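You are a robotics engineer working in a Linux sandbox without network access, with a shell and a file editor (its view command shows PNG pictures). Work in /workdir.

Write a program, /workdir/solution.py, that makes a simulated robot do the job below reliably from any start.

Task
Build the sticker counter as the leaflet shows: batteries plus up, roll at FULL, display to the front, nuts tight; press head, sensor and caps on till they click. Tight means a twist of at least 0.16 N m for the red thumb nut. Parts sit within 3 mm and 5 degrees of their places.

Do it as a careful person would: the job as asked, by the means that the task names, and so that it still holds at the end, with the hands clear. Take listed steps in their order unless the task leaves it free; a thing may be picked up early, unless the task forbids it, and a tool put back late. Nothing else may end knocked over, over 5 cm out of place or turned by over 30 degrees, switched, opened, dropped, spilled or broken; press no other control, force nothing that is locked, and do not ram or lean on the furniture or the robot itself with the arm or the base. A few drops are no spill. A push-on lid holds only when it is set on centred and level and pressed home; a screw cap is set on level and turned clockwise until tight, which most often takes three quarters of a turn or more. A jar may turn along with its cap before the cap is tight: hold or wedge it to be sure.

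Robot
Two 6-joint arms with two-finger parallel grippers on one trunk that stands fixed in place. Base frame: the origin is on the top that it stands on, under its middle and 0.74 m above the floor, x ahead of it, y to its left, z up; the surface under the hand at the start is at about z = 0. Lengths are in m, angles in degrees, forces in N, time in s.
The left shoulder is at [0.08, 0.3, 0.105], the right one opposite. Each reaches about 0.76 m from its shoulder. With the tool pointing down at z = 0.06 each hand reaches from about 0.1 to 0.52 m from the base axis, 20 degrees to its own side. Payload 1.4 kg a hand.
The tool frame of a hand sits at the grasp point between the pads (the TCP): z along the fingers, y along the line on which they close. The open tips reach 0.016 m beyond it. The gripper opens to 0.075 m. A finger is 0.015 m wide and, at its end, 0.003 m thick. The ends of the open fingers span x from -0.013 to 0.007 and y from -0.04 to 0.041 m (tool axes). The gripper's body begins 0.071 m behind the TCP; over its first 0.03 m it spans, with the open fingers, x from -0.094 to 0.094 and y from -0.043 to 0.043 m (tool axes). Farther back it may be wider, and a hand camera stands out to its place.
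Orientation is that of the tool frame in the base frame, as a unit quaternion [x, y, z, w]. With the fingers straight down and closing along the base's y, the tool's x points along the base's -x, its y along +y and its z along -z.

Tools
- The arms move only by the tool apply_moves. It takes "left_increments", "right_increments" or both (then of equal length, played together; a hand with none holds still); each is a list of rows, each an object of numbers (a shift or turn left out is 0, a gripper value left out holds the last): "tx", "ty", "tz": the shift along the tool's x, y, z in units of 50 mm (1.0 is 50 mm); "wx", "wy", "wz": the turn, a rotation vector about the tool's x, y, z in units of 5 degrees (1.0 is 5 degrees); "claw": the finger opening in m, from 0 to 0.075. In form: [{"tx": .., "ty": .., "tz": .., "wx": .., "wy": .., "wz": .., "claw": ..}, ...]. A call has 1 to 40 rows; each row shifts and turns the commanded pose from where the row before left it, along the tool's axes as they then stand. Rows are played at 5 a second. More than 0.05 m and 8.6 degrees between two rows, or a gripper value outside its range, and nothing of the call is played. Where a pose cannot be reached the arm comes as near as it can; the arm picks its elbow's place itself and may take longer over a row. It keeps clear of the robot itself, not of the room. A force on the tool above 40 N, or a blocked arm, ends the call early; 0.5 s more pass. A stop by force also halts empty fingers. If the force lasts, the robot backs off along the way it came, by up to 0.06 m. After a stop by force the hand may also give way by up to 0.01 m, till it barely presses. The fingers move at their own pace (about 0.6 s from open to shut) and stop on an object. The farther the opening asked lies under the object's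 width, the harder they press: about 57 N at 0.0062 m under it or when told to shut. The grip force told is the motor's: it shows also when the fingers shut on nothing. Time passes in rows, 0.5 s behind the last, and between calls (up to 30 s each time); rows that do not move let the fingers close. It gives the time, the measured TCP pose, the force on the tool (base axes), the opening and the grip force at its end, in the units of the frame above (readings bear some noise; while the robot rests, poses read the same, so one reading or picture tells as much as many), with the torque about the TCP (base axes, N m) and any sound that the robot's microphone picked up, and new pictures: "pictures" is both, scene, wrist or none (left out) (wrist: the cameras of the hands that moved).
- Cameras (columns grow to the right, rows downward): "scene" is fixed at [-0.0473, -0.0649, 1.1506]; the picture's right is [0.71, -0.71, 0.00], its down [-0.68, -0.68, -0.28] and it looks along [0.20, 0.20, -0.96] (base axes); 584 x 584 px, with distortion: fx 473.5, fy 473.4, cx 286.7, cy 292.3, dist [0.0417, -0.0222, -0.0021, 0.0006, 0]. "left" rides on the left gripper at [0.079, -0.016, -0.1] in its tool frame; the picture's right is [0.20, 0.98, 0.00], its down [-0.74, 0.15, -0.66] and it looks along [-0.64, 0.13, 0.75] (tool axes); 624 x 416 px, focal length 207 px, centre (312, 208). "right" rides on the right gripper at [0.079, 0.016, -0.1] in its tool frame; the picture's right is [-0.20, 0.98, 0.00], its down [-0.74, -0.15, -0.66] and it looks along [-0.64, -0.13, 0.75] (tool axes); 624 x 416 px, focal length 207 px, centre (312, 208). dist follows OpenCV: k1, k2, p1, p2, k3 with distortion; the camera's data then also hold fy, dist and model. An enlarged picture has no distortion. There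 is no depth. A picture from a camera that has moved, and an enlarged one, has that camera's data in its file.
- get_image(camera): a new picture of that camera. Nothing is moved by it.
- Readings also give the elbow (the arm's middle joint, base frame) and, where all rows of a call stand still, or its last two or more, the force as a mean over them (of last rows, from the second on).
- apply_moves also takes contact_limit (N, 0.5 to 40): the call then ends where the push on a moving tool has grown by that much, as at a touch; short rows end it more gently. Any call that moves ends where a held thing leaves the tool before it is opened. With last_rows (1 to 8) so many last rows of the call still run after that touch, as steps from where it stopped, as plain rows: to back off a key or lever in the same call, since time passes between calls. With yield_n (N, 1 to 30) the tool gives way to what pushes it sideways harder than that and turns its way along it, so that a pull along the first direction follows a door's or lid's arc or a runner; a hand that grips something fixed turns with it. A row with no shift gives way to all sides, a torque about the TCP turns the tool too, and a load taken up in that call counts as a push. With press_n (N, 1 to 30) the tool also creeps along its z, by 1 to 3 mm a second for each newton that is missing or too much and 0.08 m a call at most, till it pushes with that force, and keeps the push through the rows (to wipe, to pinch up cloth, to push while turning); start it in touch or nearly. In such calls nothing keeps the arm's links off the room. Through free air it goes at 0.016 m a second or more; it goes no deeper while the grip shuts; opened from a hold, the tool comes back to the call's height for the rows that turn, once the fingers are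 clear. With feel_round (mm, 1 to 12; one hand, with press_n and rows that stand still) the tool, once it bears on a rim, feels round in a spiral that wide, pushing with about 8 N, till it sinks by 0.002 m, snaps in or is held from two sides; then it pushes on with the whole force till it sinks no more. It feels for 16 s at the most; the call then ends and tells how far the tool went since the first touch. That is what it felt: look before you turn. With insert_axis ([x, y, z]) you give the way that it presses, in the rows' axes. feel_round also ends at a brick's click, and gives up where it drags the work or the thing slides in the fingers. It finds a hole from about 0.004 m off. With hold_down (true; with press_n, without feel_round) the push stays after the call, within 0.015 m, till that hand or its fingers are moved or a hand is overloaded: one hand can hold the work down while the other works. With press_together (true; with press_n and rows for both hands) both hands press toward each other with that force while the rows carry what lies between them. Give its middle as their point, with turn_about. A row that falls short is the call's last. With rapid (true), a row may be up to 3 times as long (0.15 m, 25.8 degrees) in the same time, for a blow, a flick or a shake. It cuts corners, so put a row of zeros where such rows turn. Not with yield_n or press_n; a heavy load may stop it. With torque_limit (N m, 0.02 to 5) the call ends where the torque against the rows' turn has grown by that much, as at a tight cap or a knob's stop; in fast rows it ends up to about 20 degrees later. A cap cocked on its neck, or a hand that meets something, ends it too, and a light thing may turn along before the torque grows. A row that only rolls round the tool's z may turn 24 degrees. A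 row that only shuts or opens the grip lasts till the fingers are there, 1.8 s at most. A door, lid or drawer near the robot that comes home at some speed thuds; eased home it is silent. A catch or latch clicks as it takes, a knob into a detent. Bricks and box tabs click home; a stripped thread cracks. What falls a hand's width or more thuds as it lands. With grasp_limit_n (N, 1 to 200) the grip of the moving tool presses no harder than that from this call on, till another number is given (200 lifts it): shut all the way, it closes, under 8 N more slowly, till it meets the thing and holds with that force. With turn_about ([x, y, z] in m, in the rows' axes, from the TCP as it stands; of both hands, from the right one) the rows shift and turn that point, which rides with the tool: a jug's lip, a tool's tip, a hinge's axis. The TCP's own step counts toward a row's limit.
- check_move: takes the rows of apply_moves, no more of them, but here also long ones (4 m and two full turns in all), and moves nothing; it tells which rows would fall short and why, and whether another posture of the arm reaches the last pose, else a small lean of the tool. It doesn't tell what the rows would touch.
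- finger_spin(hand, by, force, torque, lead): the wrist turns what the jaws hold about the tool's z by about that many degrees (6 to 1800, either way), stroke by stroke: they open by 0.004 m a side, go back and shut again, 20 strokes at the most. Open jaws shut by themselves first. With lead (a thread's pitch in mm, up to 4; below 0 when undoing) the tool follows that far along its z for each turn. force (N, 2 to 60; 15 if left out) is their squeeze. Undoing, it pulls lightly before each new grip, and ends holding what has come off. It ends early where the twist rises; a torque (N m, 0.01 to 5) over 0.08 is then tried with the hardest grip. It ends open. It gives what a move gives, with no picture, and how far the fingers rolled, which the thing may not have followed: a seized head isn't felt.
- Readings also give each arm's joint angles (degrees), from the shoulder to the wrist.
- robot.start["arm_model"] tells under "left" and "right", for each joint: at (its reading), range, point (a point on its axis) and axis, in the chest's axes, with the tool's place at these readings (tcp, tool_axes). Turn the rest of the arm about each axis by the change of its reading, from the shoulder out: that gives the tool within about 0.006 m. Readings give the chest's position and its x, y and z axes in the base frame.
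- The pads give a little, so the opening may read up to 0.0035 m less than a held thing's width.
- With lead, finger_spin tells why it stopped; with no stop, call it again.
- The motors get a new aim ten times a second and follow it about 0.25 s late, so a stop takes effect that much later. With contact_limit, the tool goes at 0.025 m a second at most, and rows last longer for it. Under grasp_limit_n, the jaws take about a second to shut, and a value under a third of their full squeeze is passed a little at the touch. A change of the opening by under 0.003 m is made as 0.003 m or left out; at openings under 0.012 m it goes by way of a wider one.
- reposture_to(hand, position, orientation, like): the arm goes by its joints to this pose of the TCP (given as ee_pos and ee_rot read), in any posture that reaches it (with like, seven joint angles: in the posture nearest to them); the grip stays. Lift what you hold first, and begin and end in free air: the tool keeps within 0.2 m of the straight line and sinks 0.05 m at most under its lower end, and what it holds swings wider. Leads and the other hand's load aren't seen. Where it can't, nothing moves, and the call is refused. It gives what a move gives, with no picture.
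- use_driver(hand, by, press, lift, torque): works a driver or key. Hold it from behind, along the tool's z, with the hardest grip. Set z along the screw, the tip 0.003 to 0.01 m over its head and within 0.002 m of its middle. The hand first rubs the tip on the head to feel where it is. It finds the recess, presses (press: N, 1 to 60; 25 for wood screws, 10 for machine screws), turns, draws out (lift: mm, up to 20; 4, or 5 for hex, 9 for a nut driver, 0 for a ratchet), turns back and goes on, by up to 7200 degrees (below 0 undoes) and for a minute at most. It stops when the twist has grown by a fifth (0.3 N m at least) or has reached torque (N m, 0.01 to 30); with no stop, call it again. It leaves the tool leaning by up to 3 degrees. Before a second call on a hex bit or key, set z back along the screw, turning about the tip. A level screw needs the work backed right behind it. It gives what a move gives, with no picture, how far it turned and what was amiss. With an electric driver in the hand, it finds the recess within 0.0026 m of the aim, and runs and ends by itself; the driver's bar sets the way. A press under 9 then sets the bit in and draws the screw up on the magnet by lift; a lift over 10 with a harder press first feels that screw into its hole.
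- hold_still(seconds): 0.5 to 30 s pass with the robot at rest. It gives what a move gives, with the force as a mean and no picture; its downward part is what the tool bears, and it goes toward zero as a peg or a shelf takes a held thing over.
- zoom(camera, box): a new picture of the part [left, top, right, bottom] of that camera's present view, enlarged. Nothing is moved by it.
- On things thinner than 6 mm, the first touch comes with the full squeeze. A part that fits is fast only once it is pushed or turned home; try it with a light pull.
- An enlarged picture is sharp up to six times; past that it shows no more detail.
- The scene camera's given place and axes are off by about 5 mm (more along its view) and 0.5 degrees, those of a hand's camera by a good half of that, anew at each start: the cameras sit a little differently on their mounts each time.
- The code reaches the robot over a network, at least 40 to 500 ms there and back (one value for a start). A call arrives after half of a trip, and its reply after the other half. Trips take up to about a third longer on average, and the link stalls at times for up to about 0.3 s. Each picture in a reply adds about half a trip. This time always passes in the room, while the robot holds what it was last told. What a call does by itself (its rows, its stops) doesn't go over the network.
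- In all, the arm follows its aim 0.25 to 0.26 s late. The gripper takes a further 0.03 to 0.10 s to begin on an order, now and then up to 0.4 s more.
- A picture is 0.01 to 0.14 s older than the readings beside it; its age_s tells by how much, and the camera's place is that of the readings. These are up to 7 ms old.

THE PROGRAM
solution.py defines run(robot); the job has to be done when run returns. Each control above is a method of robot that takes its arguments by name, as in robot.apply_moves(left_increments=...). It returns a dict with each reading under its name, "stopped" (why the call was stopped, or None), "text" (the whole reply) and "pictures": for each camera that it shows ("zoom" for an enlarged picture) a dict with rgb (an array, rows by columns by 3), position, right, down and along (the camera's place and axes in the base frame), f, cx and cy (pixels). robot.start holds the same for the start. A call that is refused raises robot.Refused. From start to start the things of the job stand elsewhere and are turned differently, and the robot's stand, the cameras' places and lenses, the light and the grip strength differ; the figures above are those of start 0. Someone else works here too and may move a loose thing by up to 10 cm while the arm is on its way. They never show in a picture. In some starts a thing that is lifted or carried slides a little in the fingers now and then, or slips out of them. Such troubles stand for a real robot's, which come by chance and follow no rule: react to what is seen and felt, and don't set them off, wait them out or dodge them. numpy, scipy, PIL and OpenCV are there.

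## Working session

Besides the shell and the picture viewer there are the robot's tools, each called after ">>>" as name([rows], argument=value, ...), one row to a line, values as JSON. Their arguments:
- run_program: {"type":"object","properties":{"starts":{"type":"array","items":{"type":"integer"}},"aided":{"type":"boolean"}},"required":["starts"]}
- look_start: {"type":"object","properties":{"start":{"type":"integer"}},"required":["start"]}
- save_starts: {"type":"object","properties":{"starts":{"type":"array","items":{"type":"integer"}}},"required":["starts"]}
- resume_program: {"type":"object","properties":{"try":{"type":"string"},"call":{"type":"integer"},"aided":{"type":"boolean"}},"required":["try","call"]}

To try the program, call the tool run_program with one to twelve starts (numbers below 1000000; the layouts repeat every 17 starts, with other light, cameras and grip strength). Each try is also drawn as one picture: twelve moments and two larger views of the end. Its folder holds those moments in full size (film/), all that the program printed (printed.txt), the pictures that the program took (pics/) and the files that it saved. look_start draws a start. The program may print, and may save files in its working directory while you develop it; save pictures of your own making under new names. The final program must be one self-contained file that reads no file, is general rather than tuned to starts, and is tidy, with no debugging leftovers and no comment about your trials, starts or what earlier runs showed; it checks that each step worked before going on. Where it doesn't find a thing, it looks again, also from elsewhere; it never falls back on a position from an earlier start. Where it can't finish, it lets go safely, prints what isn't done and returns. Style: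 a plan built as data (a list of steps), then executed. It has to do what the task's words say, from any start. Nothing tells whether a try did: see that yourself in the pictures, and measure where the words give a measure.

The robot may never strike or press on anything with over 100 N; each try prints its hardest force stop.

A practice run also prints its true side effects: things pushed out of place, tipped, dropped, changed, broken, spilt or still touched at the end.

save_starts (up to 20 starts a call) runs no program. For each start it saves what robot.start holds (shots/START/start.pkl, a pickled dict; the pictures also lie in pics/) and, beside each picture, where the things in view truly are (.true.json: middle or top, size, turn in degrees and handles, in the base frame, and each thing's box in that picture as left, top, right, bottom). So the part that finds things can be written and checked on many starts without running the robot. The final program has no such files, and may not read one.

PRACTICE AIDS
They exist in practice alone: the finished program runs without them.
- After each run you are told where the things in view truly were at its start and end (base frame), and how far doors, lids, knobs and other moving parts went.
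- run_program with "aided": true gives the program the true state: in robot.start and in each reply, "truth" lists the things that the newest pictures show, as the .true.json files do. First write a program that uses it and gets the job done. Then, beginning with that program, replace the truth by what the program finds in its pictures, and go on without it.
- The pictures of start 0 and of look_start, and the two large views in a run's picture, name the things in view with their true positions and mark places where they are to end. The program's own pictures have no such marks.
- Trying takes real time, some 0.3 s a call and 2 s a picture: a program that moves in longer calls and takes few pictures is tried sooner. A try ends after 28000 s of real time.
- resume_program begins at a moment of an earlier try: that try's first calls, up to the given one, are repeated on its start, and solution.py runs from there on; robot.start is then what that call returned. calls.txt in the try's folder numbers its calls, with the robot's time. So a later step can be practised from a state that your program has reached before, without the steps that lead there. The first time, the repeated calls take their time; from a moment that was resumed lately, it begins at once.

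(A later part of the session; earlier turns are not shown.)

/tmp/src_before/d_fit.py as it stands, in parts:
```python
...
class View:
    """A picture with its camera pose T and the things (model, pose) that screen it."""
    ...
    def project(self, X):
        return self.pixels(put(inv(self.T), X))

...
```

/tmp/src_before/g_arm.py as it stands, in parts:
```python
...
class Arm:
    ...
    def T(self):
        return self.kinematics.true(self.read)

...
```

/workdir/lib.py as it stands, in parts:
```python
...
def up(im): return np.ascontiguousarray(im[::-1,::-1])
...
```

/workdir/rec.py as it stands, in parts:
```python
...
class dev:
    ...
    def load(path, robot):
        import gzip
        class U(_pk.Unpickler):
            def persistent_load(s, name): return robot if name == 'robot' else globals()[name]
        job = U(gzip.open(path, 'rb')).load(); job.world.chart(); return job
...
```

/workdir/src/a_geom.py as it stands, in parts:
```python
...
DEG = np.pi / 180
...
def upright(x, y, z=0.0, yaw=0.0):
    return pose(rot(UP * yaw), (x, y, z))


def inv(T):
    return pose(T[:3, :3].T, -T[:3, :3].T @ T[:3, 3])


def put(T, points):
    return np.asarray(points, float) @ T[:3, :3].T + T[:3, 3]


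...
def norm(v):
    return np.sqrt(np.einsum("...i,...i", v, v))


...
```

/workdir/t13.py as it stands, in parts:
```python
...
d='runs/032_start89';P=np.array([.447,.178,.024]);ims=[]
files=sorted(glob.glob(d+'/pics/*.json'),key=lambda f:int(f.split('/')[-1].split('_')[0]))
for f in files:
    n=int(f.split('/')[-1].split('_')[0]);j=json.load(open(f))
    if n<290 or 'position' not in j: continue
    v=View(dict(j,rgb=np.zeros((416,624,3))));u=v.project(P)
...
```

View /workdir/runs/032_start90/film.png

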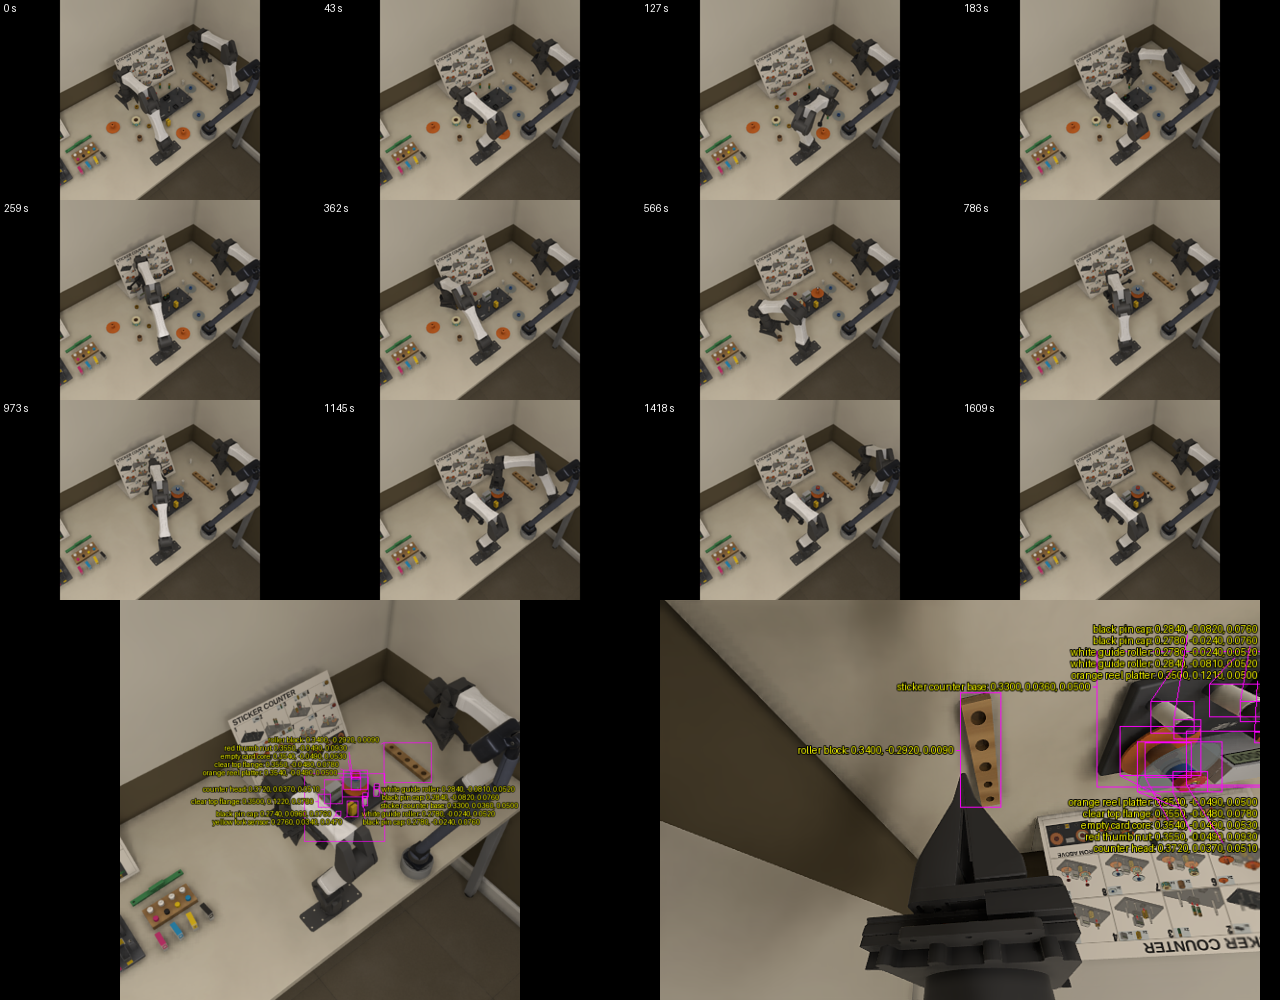

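View /workdir/runs/032_start96/film.png

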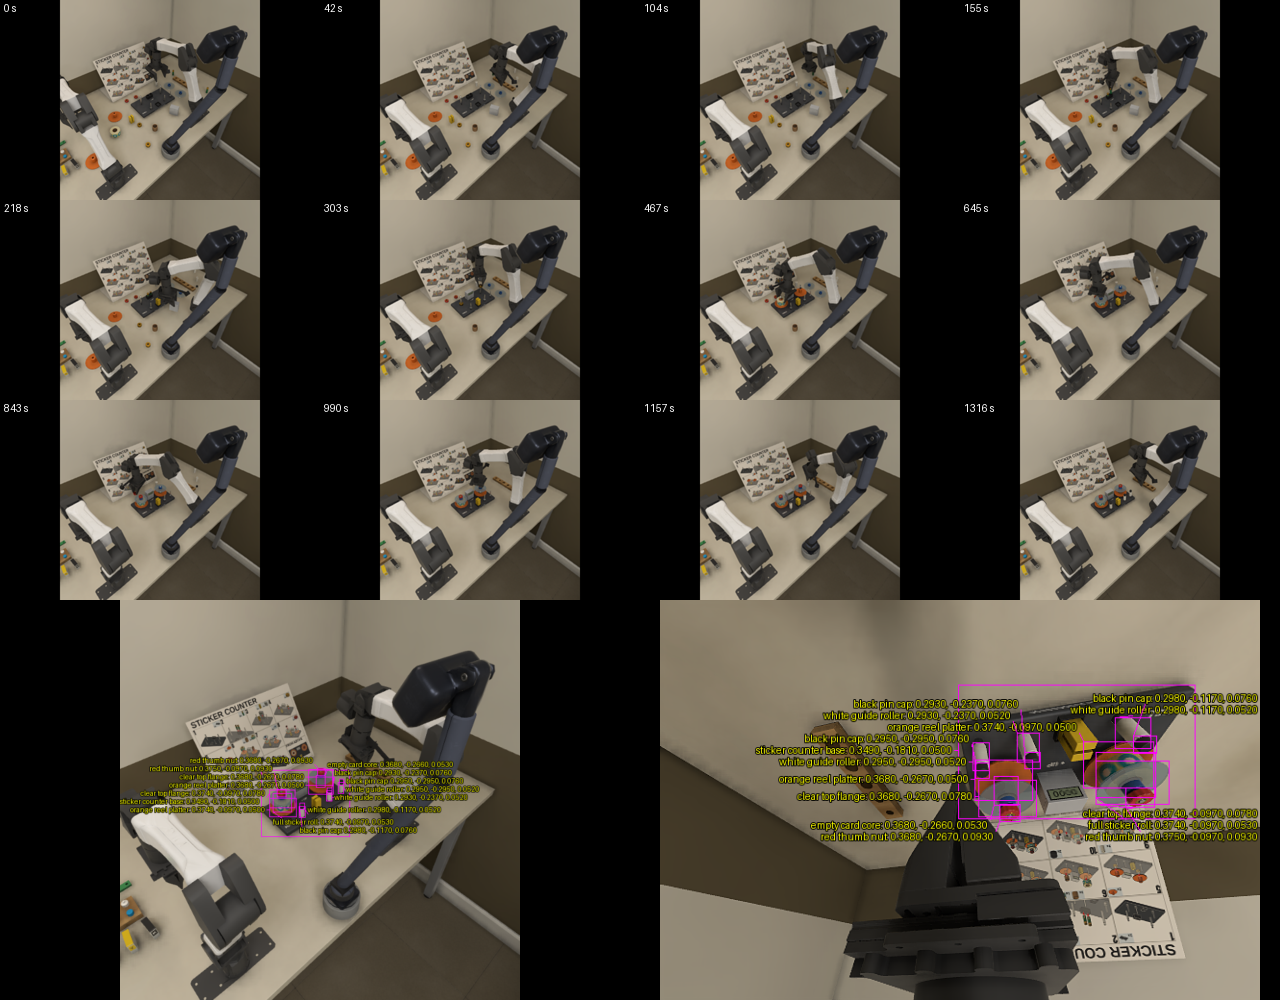

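```bash
cd /workdir && cat > chk.py <<'E'
import sys,json
from lib import *
ims=[]
for s,b,p,r0 in [('90',(0.33,0.036,-88),[.350,.122,.07],.06),('96',(0.349,-0.181,-92),None,.04)]:
    B=upright(b[0],b[1],0,b[2]*DEG);d='runs/032_start%s'%s
    P=np.array(p) if p else put(B,[0,-.054,.04])
    files=sorted(glob.glob(d+'/pics/*.json'),key=lambda f:int(f.split('/')[-1].split('_')[0]));got=[]
    for f in files[int(.7*len(files)):]:
        j=json.load(open(f));j=j.get('camera',j) if isinstance(j.get('camera'),dict) else j
        if 'position' not in j: continue
        im=cv2.imread(f[:-5]+'.png')
        if im.shape[:2]!=(416,624): continue
        v=View(dict(j,rgb=np.zeros((416,624,3))))
        if put(inv(v.T),P)[2]<.05: continue
        u=v.project(P);r=int(r0*v.f/norm(v.T[:3,3]-P))
        if not (r*.6<u[0]<624-r*.6 and r*.6<u[1]<260): continue
        c=up(cv2.resize(cv2.getRectSubPix(im,(2*r,2*r),(float(u[0]),float(u[1]))),(250,250)));cv2.putText(c,s+' '+f.split('/')[-1][:4],(3,18),0,.6,(0,255,255),2);got.append(c)
    idx=np.linspace(0,len(got)-1,6).astype(int);ims.append(np.hstack([got[i] for i in idx]))
cv2.imwrite('v/a.png',np.vstack(ims))
E
python3 chk.py; wc -l src/*; cat t10.py; grep -n "propped\|def rests\|def halts\|def admits\|def stances\|def cramped_stances" src/*
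```

```text
   161 src/a_geom.py
   207 src/b_shapes.py
   147 src/c_models.py
   126 src/d_fit.py
   145 src/e_calib.py
   292 src/f_detect.py
   188 src/g_arm.py
   152 src/h_world.py
   311 src/i_plan.py
   257 src/j_eyes.py
   391 src/k_job.py
    14 src/l_run.py
  2391 total
# close looks at fallen parts, with the old and the new coarse search
import sys,time,re
import lib
from lib import *
lib.note=lambda *a:0
new={k:getattr(lib,k) for k in ('best_pose','appraise','observe')}
ns=dict(vars(lib));src=open('old/src_026/f_detect.py').read()
for name,end in (('def observe','def best_pose'),('def best_pose','Guess ='),('def appraise','def blots')): exec(src[src.index(name):src.index(end)],ns)
num=r'\[([^\]]*)\]'
for d in sys.argv[1:]:
    states=sorted(((state(f),f) for f in glob.glob(d+'/state*.pkl')),key=lambda s:s[0].calls)
    V,log=views_of(d,states[0][0],states[0][0].calls)
    seen=[]
    for l in open(d+'/notes.txt'):
        m=re.match(r'\[(\d+)\]\s+inspect (\w+) '+num+r' (\S+) -> (\S+) sup (\S+) '+num+' '+num,l)
        if not m or int(m[1]) not in V: continue
        n,kind=int(m[1]),m[2];mid,sh,z=(np.array(m[k].split(),float) for k in (3,7,8))
        if z[2]>.97 and kind not in BOXES: continue
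        if any(k==kind and norm(mid-p)<1 for k,p in seen): continue
        seen.append((kind,mid))
        job=[s for s,_ in states if s.calls<=n][-1];w=job.world
        others=[(t.model,t.T) for t in w.things() if t.kind=='base' or t.kind!=kind or t.seat is not None]
        v=V[n];v.white=table_colour(v,others,v.arm.white)
        level=max([x for x in (0,.02,.036,.073) if x<mid[2]*MM-min(half_size(kind))+.003]+[0])
        ways=rests(kind,np.r_[mid[:2]*MM,level],10,5);out=[]
        for f in (ns['appraise'],lib.appraise):
            t=time.process_time();g=f(kind,ways,[v],others,.015);out.append((g,time.process_time()-t))
        print(d[5:],n,kind,'rec %s %s z%.1f'%(m[5],m[6],z[2]),' | '.join('%.2f %.2f z%.1f %.1fs'%(g.score,g.support,g.T[2,2],t) for g,t in out),flush=True)
        v.memo.clear()
src/c_models.py:123:def propped(kind, T):
src/c_models.py:140:def rests(kind, place, step, falls=0):
src/f_detect.py:203:    tilt = 6 if propped(kind, T) else 0.5
src/f_detect.py:252:        guess = Guess(weights.sum() / (sum(s.weight for s in seen) + 0.03) * (0.9 if propped(kind, T) else 1), fit.support,
src/f_detect.py:253:                      resting(kind, fit.T[:3, :3], place) if propped(kind, T) else settled(kind, fit.T, place))
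src/h_world.py:82:    def admits(self, kind, T):
src/i_plan.py:131:def stances(world, arms, part, T, rise=None):
src/i_plan.py:155:def cramped_stances(world, arms, part):
src/i_plan.py:211:def halts(world, arms, part, goal, tipped):
```

View /workdir/v/a.png

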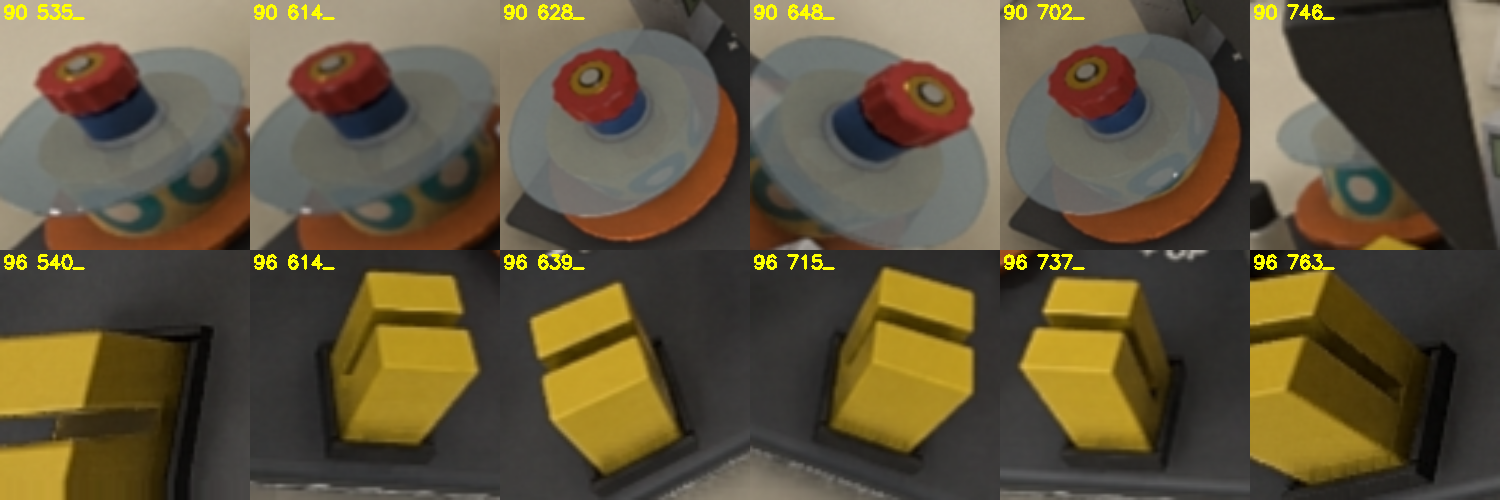

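```bash
cd /workdir && cat src/c_models.py && sed -n 150,292p src/f_detect.py
```

```text
# ---------------------------------------------------------------- the kit and the robot

SPINDLES = [(-85, 22), (85, 22)]
PINS = [(-62, -54), (58, -54), (116, -50)]
CELLS = [(-12, 42), (12, 42)]
HOLDER, SOCKET = (0, 42), (0, -54)

BASE = [Block(279.4, 149.1, 2.1, 20, soft=3.7, dark=True),
        Block(45.8, 21.9, 20, 45.6, *HOLDER), Block(28.6, 32.7, 20, 29.5, *SOCKET)]
BASE += [Ring(7.5, 45.6, *at) for at in CELLS]
BASE += [piece for at in SPINDLES for piece in (post(5, 20, 85.3, 0, *at), post(4, 85.3, 100, 1, *at))]
BASE += [piece for at in PINS for piece in (post(7, 20, 34, 0, *at), post(3, 34, 78, 1, *at))]


def finger_outline(width):
    half = width / 2 / MM
    return [Wire([(x, k * (half + y), z) for x, y, z in corners], np.multiply(outward, (1, k, 1)), dark=True)
            for k in (-1, 1) for corners, outward in (
                ([(6.15, 2.8, 16.07), (6.34, 7.7, -11.8), (6.5, 21.25, -44.45)], (0, 1, 0)),
                ([(6.33, 0, 15.45), (-4.68, 0, 15.57), (-17.37, 0.05, 1.7), (-36.6, 1.35, -19.5)], (0, -1, 0)))]


def hand_screen(width):
    """What of the hand hides the view of its own camera."""
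    half = width / 2 / MM
    tip = [(7, -0.6, 16.8), (7, 3.5, 16.8), (-5.5, -0.6, 16.8), (-5.5, 3.5, 16.8)]
    waist = [(7, -0.6, -12), (7, 8.5, -12), (-31, -0.6, -12), (-31, 8.5, -12)]
    root = [(8, -0.6, -72), (8, 34, -72), (-86, -0.6, -72), (-86, 34, -72)]
    return [Hull([(x, k * (half + y), z) for x, y, z in corners])
            for k in (-1, 1) for corners in (tip + waist, waist + root)] + [Block(110, 120, -200, -62, x=-42)]


def hand_points(width):
    """Points all over the hand and its camera."""
    depths = [16, 11, 5, -2, -10, -19, -29, -40, -49, -60]
    backs = np.interp(depths, [-49, -40, -19.5, 2, 16], [-95, -60, -37, -17.4, -4.7])
    thicks = np.interp(depths, [-60, -49, -40, -12, 16], [35, 29, 20, 7.7, 2.8])
    fingers = [grid(np.linspace(back, 6.5, 3 + int(-back / 10)),
                    k * (width / 2 / MM + np.linspace(0, thick, 2 + int(thick / 15))), [z])
               for z, back, thick in zip(depths, backs, thicks) for k in (-1, 1)]
    return MM * np.concatenate(fingers + [
        grid(np.linspace(-94, 20, 10), np.linspace(-55, 55, 9), [-71]),
        grid([-94, -37, 20], [-55, 0, 55], [-110, -150]),
        grid([40, 60, 78, 96], [-36, -12, 12, 36], [-84, -115])])


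WRIST = MM * np.r_[grid(np.linspace(40, 108, 5), np.linspace(-34, 34, 5), [100]),  # in the frame of the fourth joint
                   grid([-35, 38, 110], [-45, 45], [-45, 50])]
FINGERTIPS = grid([-4.7, 6.5], [0], [16]) * MM
IDLE_HAND = [Block(90, 100, -71, 18, x=-35), Block(225, 115, -260, -71, x=-13)]
STAND = [post(55, 0, 80), post(42, 80, 600)]
STAND += [piece for y in (-300, 300) for piece in (Block(75, 205, 0, 8, 60, y), post(30, 0, 150, 0, 60, y))]

Kind = namedtuple("Kind", "count model height radius")
KINDS = {
    "battery": Kind(2, [Lathe((0, 0), (7, 0), (7, 34.5, "green"), (7, 48, "gold"), (6.4, 48.6), (0, 48.6)),
                        Lathe((0, 48.6), (2.7, 48.6), (2.7, 50), (0, 50))], 50, 7),
    "sensor": Kind(1, [Block(22, 26, 0, 54, soft=0.4, stuff=["yellow"] * 3),
                       *[Wire([(11, y, 15), (11, y, 54), (-11, y, 54), (-11, y, 15)], (0, y, 0)) for y in (-2, 2)]], 54, 17),
    "head": Kind(1, [Block(54.8, 31, 0, 62, soft=0.6, stuff=("side", "side", "grey")),
                     Block(45.8, 1, 38.3, 58.5, y=-15.4, stuff=(None, "display", None)),
                     Wire([(24.4, 12.5, 0), (24.4, -12.5, 0), (-24.4, -12.5, 0), (-24.4, 12.5, 0), (24.4, 12.5, 0)], UP)],
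                 62, 32),
    "bush": Kind(2, [tube(14, 12, 0.5, 5.35, "gold", "gold", "hole")], 12, 14),
    "platter": Kind(2, [Lathe((0, 0), (45, 0, "orange"), (45, 3.6), (44.6, 4), (0, 4, "orange")),
                        Lathe((0, 4), (12.25, 4), (12.25, 34, "orange"), (10.25, 36), (5.2, 36, "orange"), (0, 36, "hole"))],
                    36, 45),
    "roll": Kind(1, [tube(28.95, 34, 0, 12.65, "print", "cream", "hole"), Ring(14.5, 34)], 34, 29),
    "core": Kind(1, [tube(15.85, 34, 0, 12.7, "brown", "brown", "hole")], 34, 16),
    "flange": Kind(2, [Lathe((0, 0), (42, 0, "clear"), (42, 3), (0, 3, "clear")),
                       Lathe((0, 3), (11.9, 3), (11.9, 14.8, "blue"), (5.2, 14.8, "blue"), (0, 14.8, "hole"))], 15, 42),
    "nut": Kind(2, [Lathe((0, 0), (4.35, 0, "hole"), (6.9, 0, "gold"), (6.9, 2.2), (0, 2.2)),
                    Fluted(13.33, 2.2, 13.2, 0.73, 6.9, 0.032, "red"),
                    Lathe((6.92, 13.1), (6.92, 13.2), (4.36, 13.2, "gold"), (0, 13.2, "hole"))], 13.2, 14),
    "roller": Kind(3, [tube(9, 36, 0.5, 3.3, "shade", "white", "bore")], 36, 9),
    "cap": Kind(3, [Lathe((0, 0), (3.3, 0), (7.4, 0, "black"), (7.4, 11.2, "black"), (0, 11.2, "black"))], 12, 7.5),
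}

BOXES = ("head", "sensor")
DISCS = ("platter", "flange")
TUBES = ("bush", "roll", "core", "roller")  # alike at both ends
HOLLOW = {"cap": (0.25, 0.7), "head": (0.5, 0.93)}  # open at the foot; how far out the hollow and its rim lie

# How a part is held: its width (mm; a box has two), the height of the fingertips over its foot (mm), the squeeze (N).
Grasp = namedtuple("Grasp", "widths tip force")
GRASPS = {
    "battery": Grasp((14,), 31, 60), "sensor": Grasp((26, 22), 32, 60), "head": Grasp((31, 55), 38, 60),
    "bush": Grasp((28,), 3, 30), "platter": Grasp((24.5,), 16, 40), "roll": Grasp((58,), 14, 25),
    "core": Grasp((32,), 16, 12), "flange": Grasp((24,), 5.5, 40), "nut": Grasp((27,), 3, 30),
    "roller": Grasp((18,), 18, 25), "cap": Grasp((15,), 2.5, 40),
}


def half_size(kind):
    body = KINDS[kind]
    return body.model[0].half if kind in BOXES else np.array([body.radius, body.radius, body.height / 2]) * MM


def middle_of(kind, T):
    return put(T, UP * half_size(kind)[2])


def stands(T):
    return T[2, 2] > 0.97


def overturned(kind, T):
    return T @ pose(rot([0, np.pi, 0]), 2 * half_size(kind)[2] * UP)


def extent(kind, T, direction):
    """How far a part at T reaches from its middle in a direction."""
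    reach = abs(direction @ T[:3, :3]) * half_size(kind)
    return reach.sum() if kind in BOXES else norm(reach[:2]) + reach[2]


def underside(kind, T):
    """The height of the lowest point of a part at T."""
    return middle_of(kind, T)[2] - extent(kind, T, UP)


def propped(kind, T):
    """Whether a part is a disc that leans on something."""
    return kind in DISCS and T[2, 2] < 0.995


def resting(kind, R, place):
    """The pose of a part in the attitude R with its middle over a place and its lowest point on that level."""
    return pose(R, place + extent(kind, pose(R), UP) * UP - half_size(kind)[2] * R[:, 2])


def settled(kind, T, place):
    """The pose that a part falls into from the attitude T, with its middle over a place."""
    half, up = half_size(kind), T[2, :3]
    faces = np.diag(np.sign(up)) if kind in BOXES else np.array([unit(up * [1, 1, 0])] * 2 + [UP * np.sign(up[2])])
    return resting(kind, rot(turn_onto(T[:3, :3] @ faces[(faces @ up / half).argmax()], UP)) @ T[:3, :3], place)


def rests(kind, place, step, falls=0):
    """For standing over a place and for so many ways to have fallen there: the poses, step degrees apart in heading."""
    turns = [(0, 90, 0), (180, 0, 0)][:1 if kind in TUBES else 2]
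    turns = {"platter": [(0, 15, 0)], "flange": [(0, 15, 0)], "sensor": [(90, 0, 0), *turns],
             "head": [(90, 0, 0), *turns, (-90, 0, 0), (0, -90, 0)]}.get(kind, turns)
    return [[resting(kind, rot(UP * yaw * DEG) @ R, place)
             for yaw in range(0, 360 if kind in BOXES or abs(R[2, 2]) < 0.99 else 1, step)]
            for R in (rot(np.multiply(turn, DEG)) for turn in [(0, 0, 0), *turns[:falls]])]
        top = (X @ T[2, :3] > (X @ T[2, :3]).max() - 1.5 * MM) & (T[2, 2] > -0.5)
        stuffs = np.array([FALLEN.get(stuff, (stuff, stuff))[1 - lit] for stuff, lit in zip(stuffs, top)])
    facing = ~hidden(model, eye, X)
    shown = facing & view.shows(put(T, X), others)
    line = outline(model, T, view, 4, others)
    rim = view.on_level(line.uv + line.normal * max(2.5, 3 * MM * view.f / norm(eye)), put(T, line.X)[:, 2:])
    rim = rim[~hidden(model, eye, put(inv(T), rim)) & view.shows(rim, others)]
    scores = [np.ones(len(shifts)) * shown.any()]
    for stuff in np.unique(stuffs[shown]):
        uv = view.project(put(T, X[shown & (stuffs == stuff)]) + shifts[:, None])
        if uv.shape[1] > 2:
            scores.append(np.minimum(likeness(view, stuff, uv).mean(1) / SHARES.get(stuff, 0.95), 1))
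    if len(rim) > 2:
        beyond = likeness(view, KEY_COLOURS[kind][0], view.project(rim + shifts[:, None]))
        scores.append(np.minimum((1 - beyond.mean(1)) / 0.95, 1))
    edges = np.ones(len(shifts))
    if len(line.X) > 2:
        slope = slopes(view, view.project(put(T, line.X) + shifts[:, None])).reshape(len(shifts), -1, 3, 2)
        edges = 0.25 + 0.75 * np.tanh(norm((slope * line.normal[:, None]).sum(-1)) / 0.06).mean(1)
    return Match((np.prod(scores, 0) * edges) ** 0.5, edges, shown.sum() / max(facing.sum(), 1))


Seen = namedtuple("Seen", "score weight fit view")


def square(span, step):
    ticks = np.linspace(-span, span, 2 * int(span / step) + 1)
    return grid(ticks, ticks, [0.0])


def fit_part(kind, T, view, prior, reaches, others=(), spacing=4):
    """Refines the pose T of a part in one view.  A round part keeps its spin, though a close view has to meet a nut's flutes."""
    def fit(start, prior):
        return fit_edges(KINDS[kind].model, start, [view], prior, reaches, others, spacing)

    if kind != "nut" or not view.enlarged:
        return fit(T, prior + spread([99, 99, 99 if kind in BOXES else 0.01], 99))
    prior = prior - 0.99 * np.outer(prior[2], prior[2]) / prior[2, 2]
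    best = max((fit(T @ upright(0, 0, 0, spin * DEG), prior) for spin in (0, 10, -10)), key=lambda fit: fit.support)
    return best._replace(T=best.T @ upright(0, 0, 0, -heading(inv(T) @ best.T)))


def observe(kind, T, view, span, others=()):
    """Looks in one view for a part that rests within span of T."""
    shifts, close = square(span, max(1.2 * MM, span / 12)), view.enlarged
    found = match(kind, T, shifts, view, others)
    starts = [shifts[(merit - 0.02 * norm(shifts) / span).argmax()] for merit in found[:1 + close]]
    starts, middle = np.unique(starts, axis=0), middle_of(kind, T)
    if close:
        starts = [by + depth * unit(view.T[:3, 3] - middle) for depth in (0, 6 * MM, -4 * MM) for by in starts]
    turns = [0, -8, 8, -16, 16] if close and (kind in BOXES or abs(T[2, 2]) < 0.5) else [0]
    turns = np.array(turns + [90, 80, 100] * (len(turns) > 1 and kind not in BOXES)) * DEG
    A = adjoint(pose(T[:3, :3]) @ pose(None, -UP * half_size(kind)[2]))
    tilt = 6 if propped(kind, T) else 0.5
    prior = A.T @ spread([tilt, tilt, 6], [3, 3, 3 if close else 1.5]) @ A
    fit = Fit(T, prior, -1, 0)
    for turn in turns:
        if fit.support < 0.6:
            fit = max([fit] + [fit_part(kind, pose(rot(UP * turn), middle + by) @ shifted(T, -middle), view, prior,
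                                        (4, 2, 1) if close else (1, 1), others, 3) for by in starts], key=lambda fit: fit.support)
    colour = max(found.score.max(), match(kind, fit.T, np.zeros((1, 3)), view, others).score[0])
    pixels = view.f * MM / norm(T[:3, 3] - view.T[:3, 3])
    return Seen(colour * min(1, fit.support / 0.65), found.shown * min(pixels, 3) ** 2, fit, view)


def best_pose(kind, tries, views, span, others=()):
    """Of the poses tries and their shifts, the one at which the colours of a part fit the views best, and how well (0 to 1)."""
    shifts = square(span, max(2.5 * MM, KINDS[kind].radius / 8 * MM, span / 8))

    def fit(T):
        found = [match(kind, T, shifts, view, others) for view in views]
        merit = sum(f.score * f.edges * f.shown for f in found)
        score = sum(f.score * f.shown for f in found) / (sum(f.shown for f in found) + 0.01)
        return merit.max(), score[merit.argmax()], shifted(T, shifts[merit.argmax()])

    fits = {k: fit(tries[k]) for k in range(0, len(tries), 3)}
    for k in sorted(fits, key=lambda k: -fits[k][0])[:4 * (len(tries) > 1)]:
        fits.update({k + by: fit(tries[(k + by) % len(tries)]) for by in (-1, 1)})
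    return max(fits.values(), key=lambda f: f[0])[1:]


Guess = namedtuple("Guess", "score support T")


def appraise(kind, ways, views, others, span=0.008):
    """How well (0 to 1) the best views show a part that rests in one of some ways, in all and by its edges, and its pose."""
    best, middle = Guess(0.0, 0.0, ways[0][0]), middle_of(kind, ways[0][0])
    views = sorted((v for v in views if v.shows(middle[None], others)[0]), key=lambda v: norm(middle - v.T[:3, 3]) / v.f)[:5]
    if not views:
        return best
    starts = [(1, ways[0][0])]
    if sum(map(len, ways)) > 1:
        span = max(span, 0.016, KINDS[kind].radius * MM)
        starts = sorted((best_pose(kind, tries, views[:3], span, others) for tries in ways), key=lambda s: -s[0])
        span = 0.008
    for colour, T in starts:
        if colour < max(0.2, 0.6 * starts[0][0]):
            break
        seen = [observe(kind, T, view, max(span, 0.3 * KINDS[kind].radius * MM), others) for view in views]
        weights = np.array([s.weight * s.score for s in seen]) + 1e-9
        middle = weights**2 @ [middle_of(kind, s.fit.T) for s in seen] / (weights**2).sum()
        fit, place = seen[weights.argmax()].fit, np.r_[middle[:2], round(underside(kind, T), 3)]
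        guess = Guess(weights.sum() / (sum(s.weight for s in seen) + 0.03) * (0.9 if propped(kind, T) else 1), fit.support,
                      resting(kind, fit.T[:3, :3], place) if propped(kind, T) else settled(kind, fit.T, place))
        best = max(best, guess, key=lambda guess: guess.score)
    return best


def blots(votes, kind, chance, count):
    """The likeliest places at which a map of votes has a blot of the size of a part."""
    radius, places = KINDS[kind].radius * MM, []
    near, wide = (cv2.GaussianBlur(votes, (0, 0), blur / CELL) for blur in (0.6 * min(radius, 0.03), 2 * radius))
    votes = chance * (near - wide)
    while len(places) < count and votes.max() > 0.01:
        i, j = np.unravel_index(votes.argmax(), votes.shape)
        places.append(MAP[i, j])
        cv2.circle(votes, (int(j), int(i)), int((1.5 * radius + 0.008) / CELL), 0, -1)
    return places


def proposals(kind, views, unexplained, chance, level, tipped):
    """Places on a level at which the views agree on the key colour of a kind, or something unknown stands."""
    stuff, z = KEY_COLOURS[kind]
    votes = consensus(views, stuff, level + (1.4 * half_size(kind)[1] if tipped else z * MM))
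    coloured = blots(votes, kind, chance, 2 if level or tipped else 16)
    unknown = blots(np.float32(unexplained), kind, chance, 0 if level else 2 if tipped else 10)
    return [place + level * UP for place in coloured[:7] + unknown + coloured[7:]]


def end_evidence(kind, T, view, others):
    """Above 0 if a close view shows the ends of a part as the pose T has them, below 0 if the other way round."""
    seen = [observe(kind, way, view, 4 * MM, others) for way in (T, overturned(kind, T))]
    if kind in HOLLOW:
        T, half = seen[0].fit.T, half_size(kind)
        sight = unit(put(inv(T), view.T[:3, 3]) - half[2] * UP)[2]
        ring = np.clip(circle(16) * (1 + (kind in BOXES)), -1, 1) * half
        inner, outer = (np.median(view.sample(view.project(put(T, share * ring + 2 * half[2] * UP * (sight > 0)))[None])) + 4
                        for share in HOLLOW[kind])
        note('   hollow %.0f %.0f sight %.1f' % (inner, outer, sight))
        return sight * np.clip(2 * (inner / outer - 0.75), -0.5, 0.5) * (abs(sight) > 0.3)
    this, other = (s.score / min(1, s.fit.support / 0.65 + 1e-6) * max(s.fit.support - 0.33, 0.01) * s.fit.count for s in seen)
    note('   ends %.1f %.1f' % (this, other))
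    return (this - other) / (this + other + 1)
```

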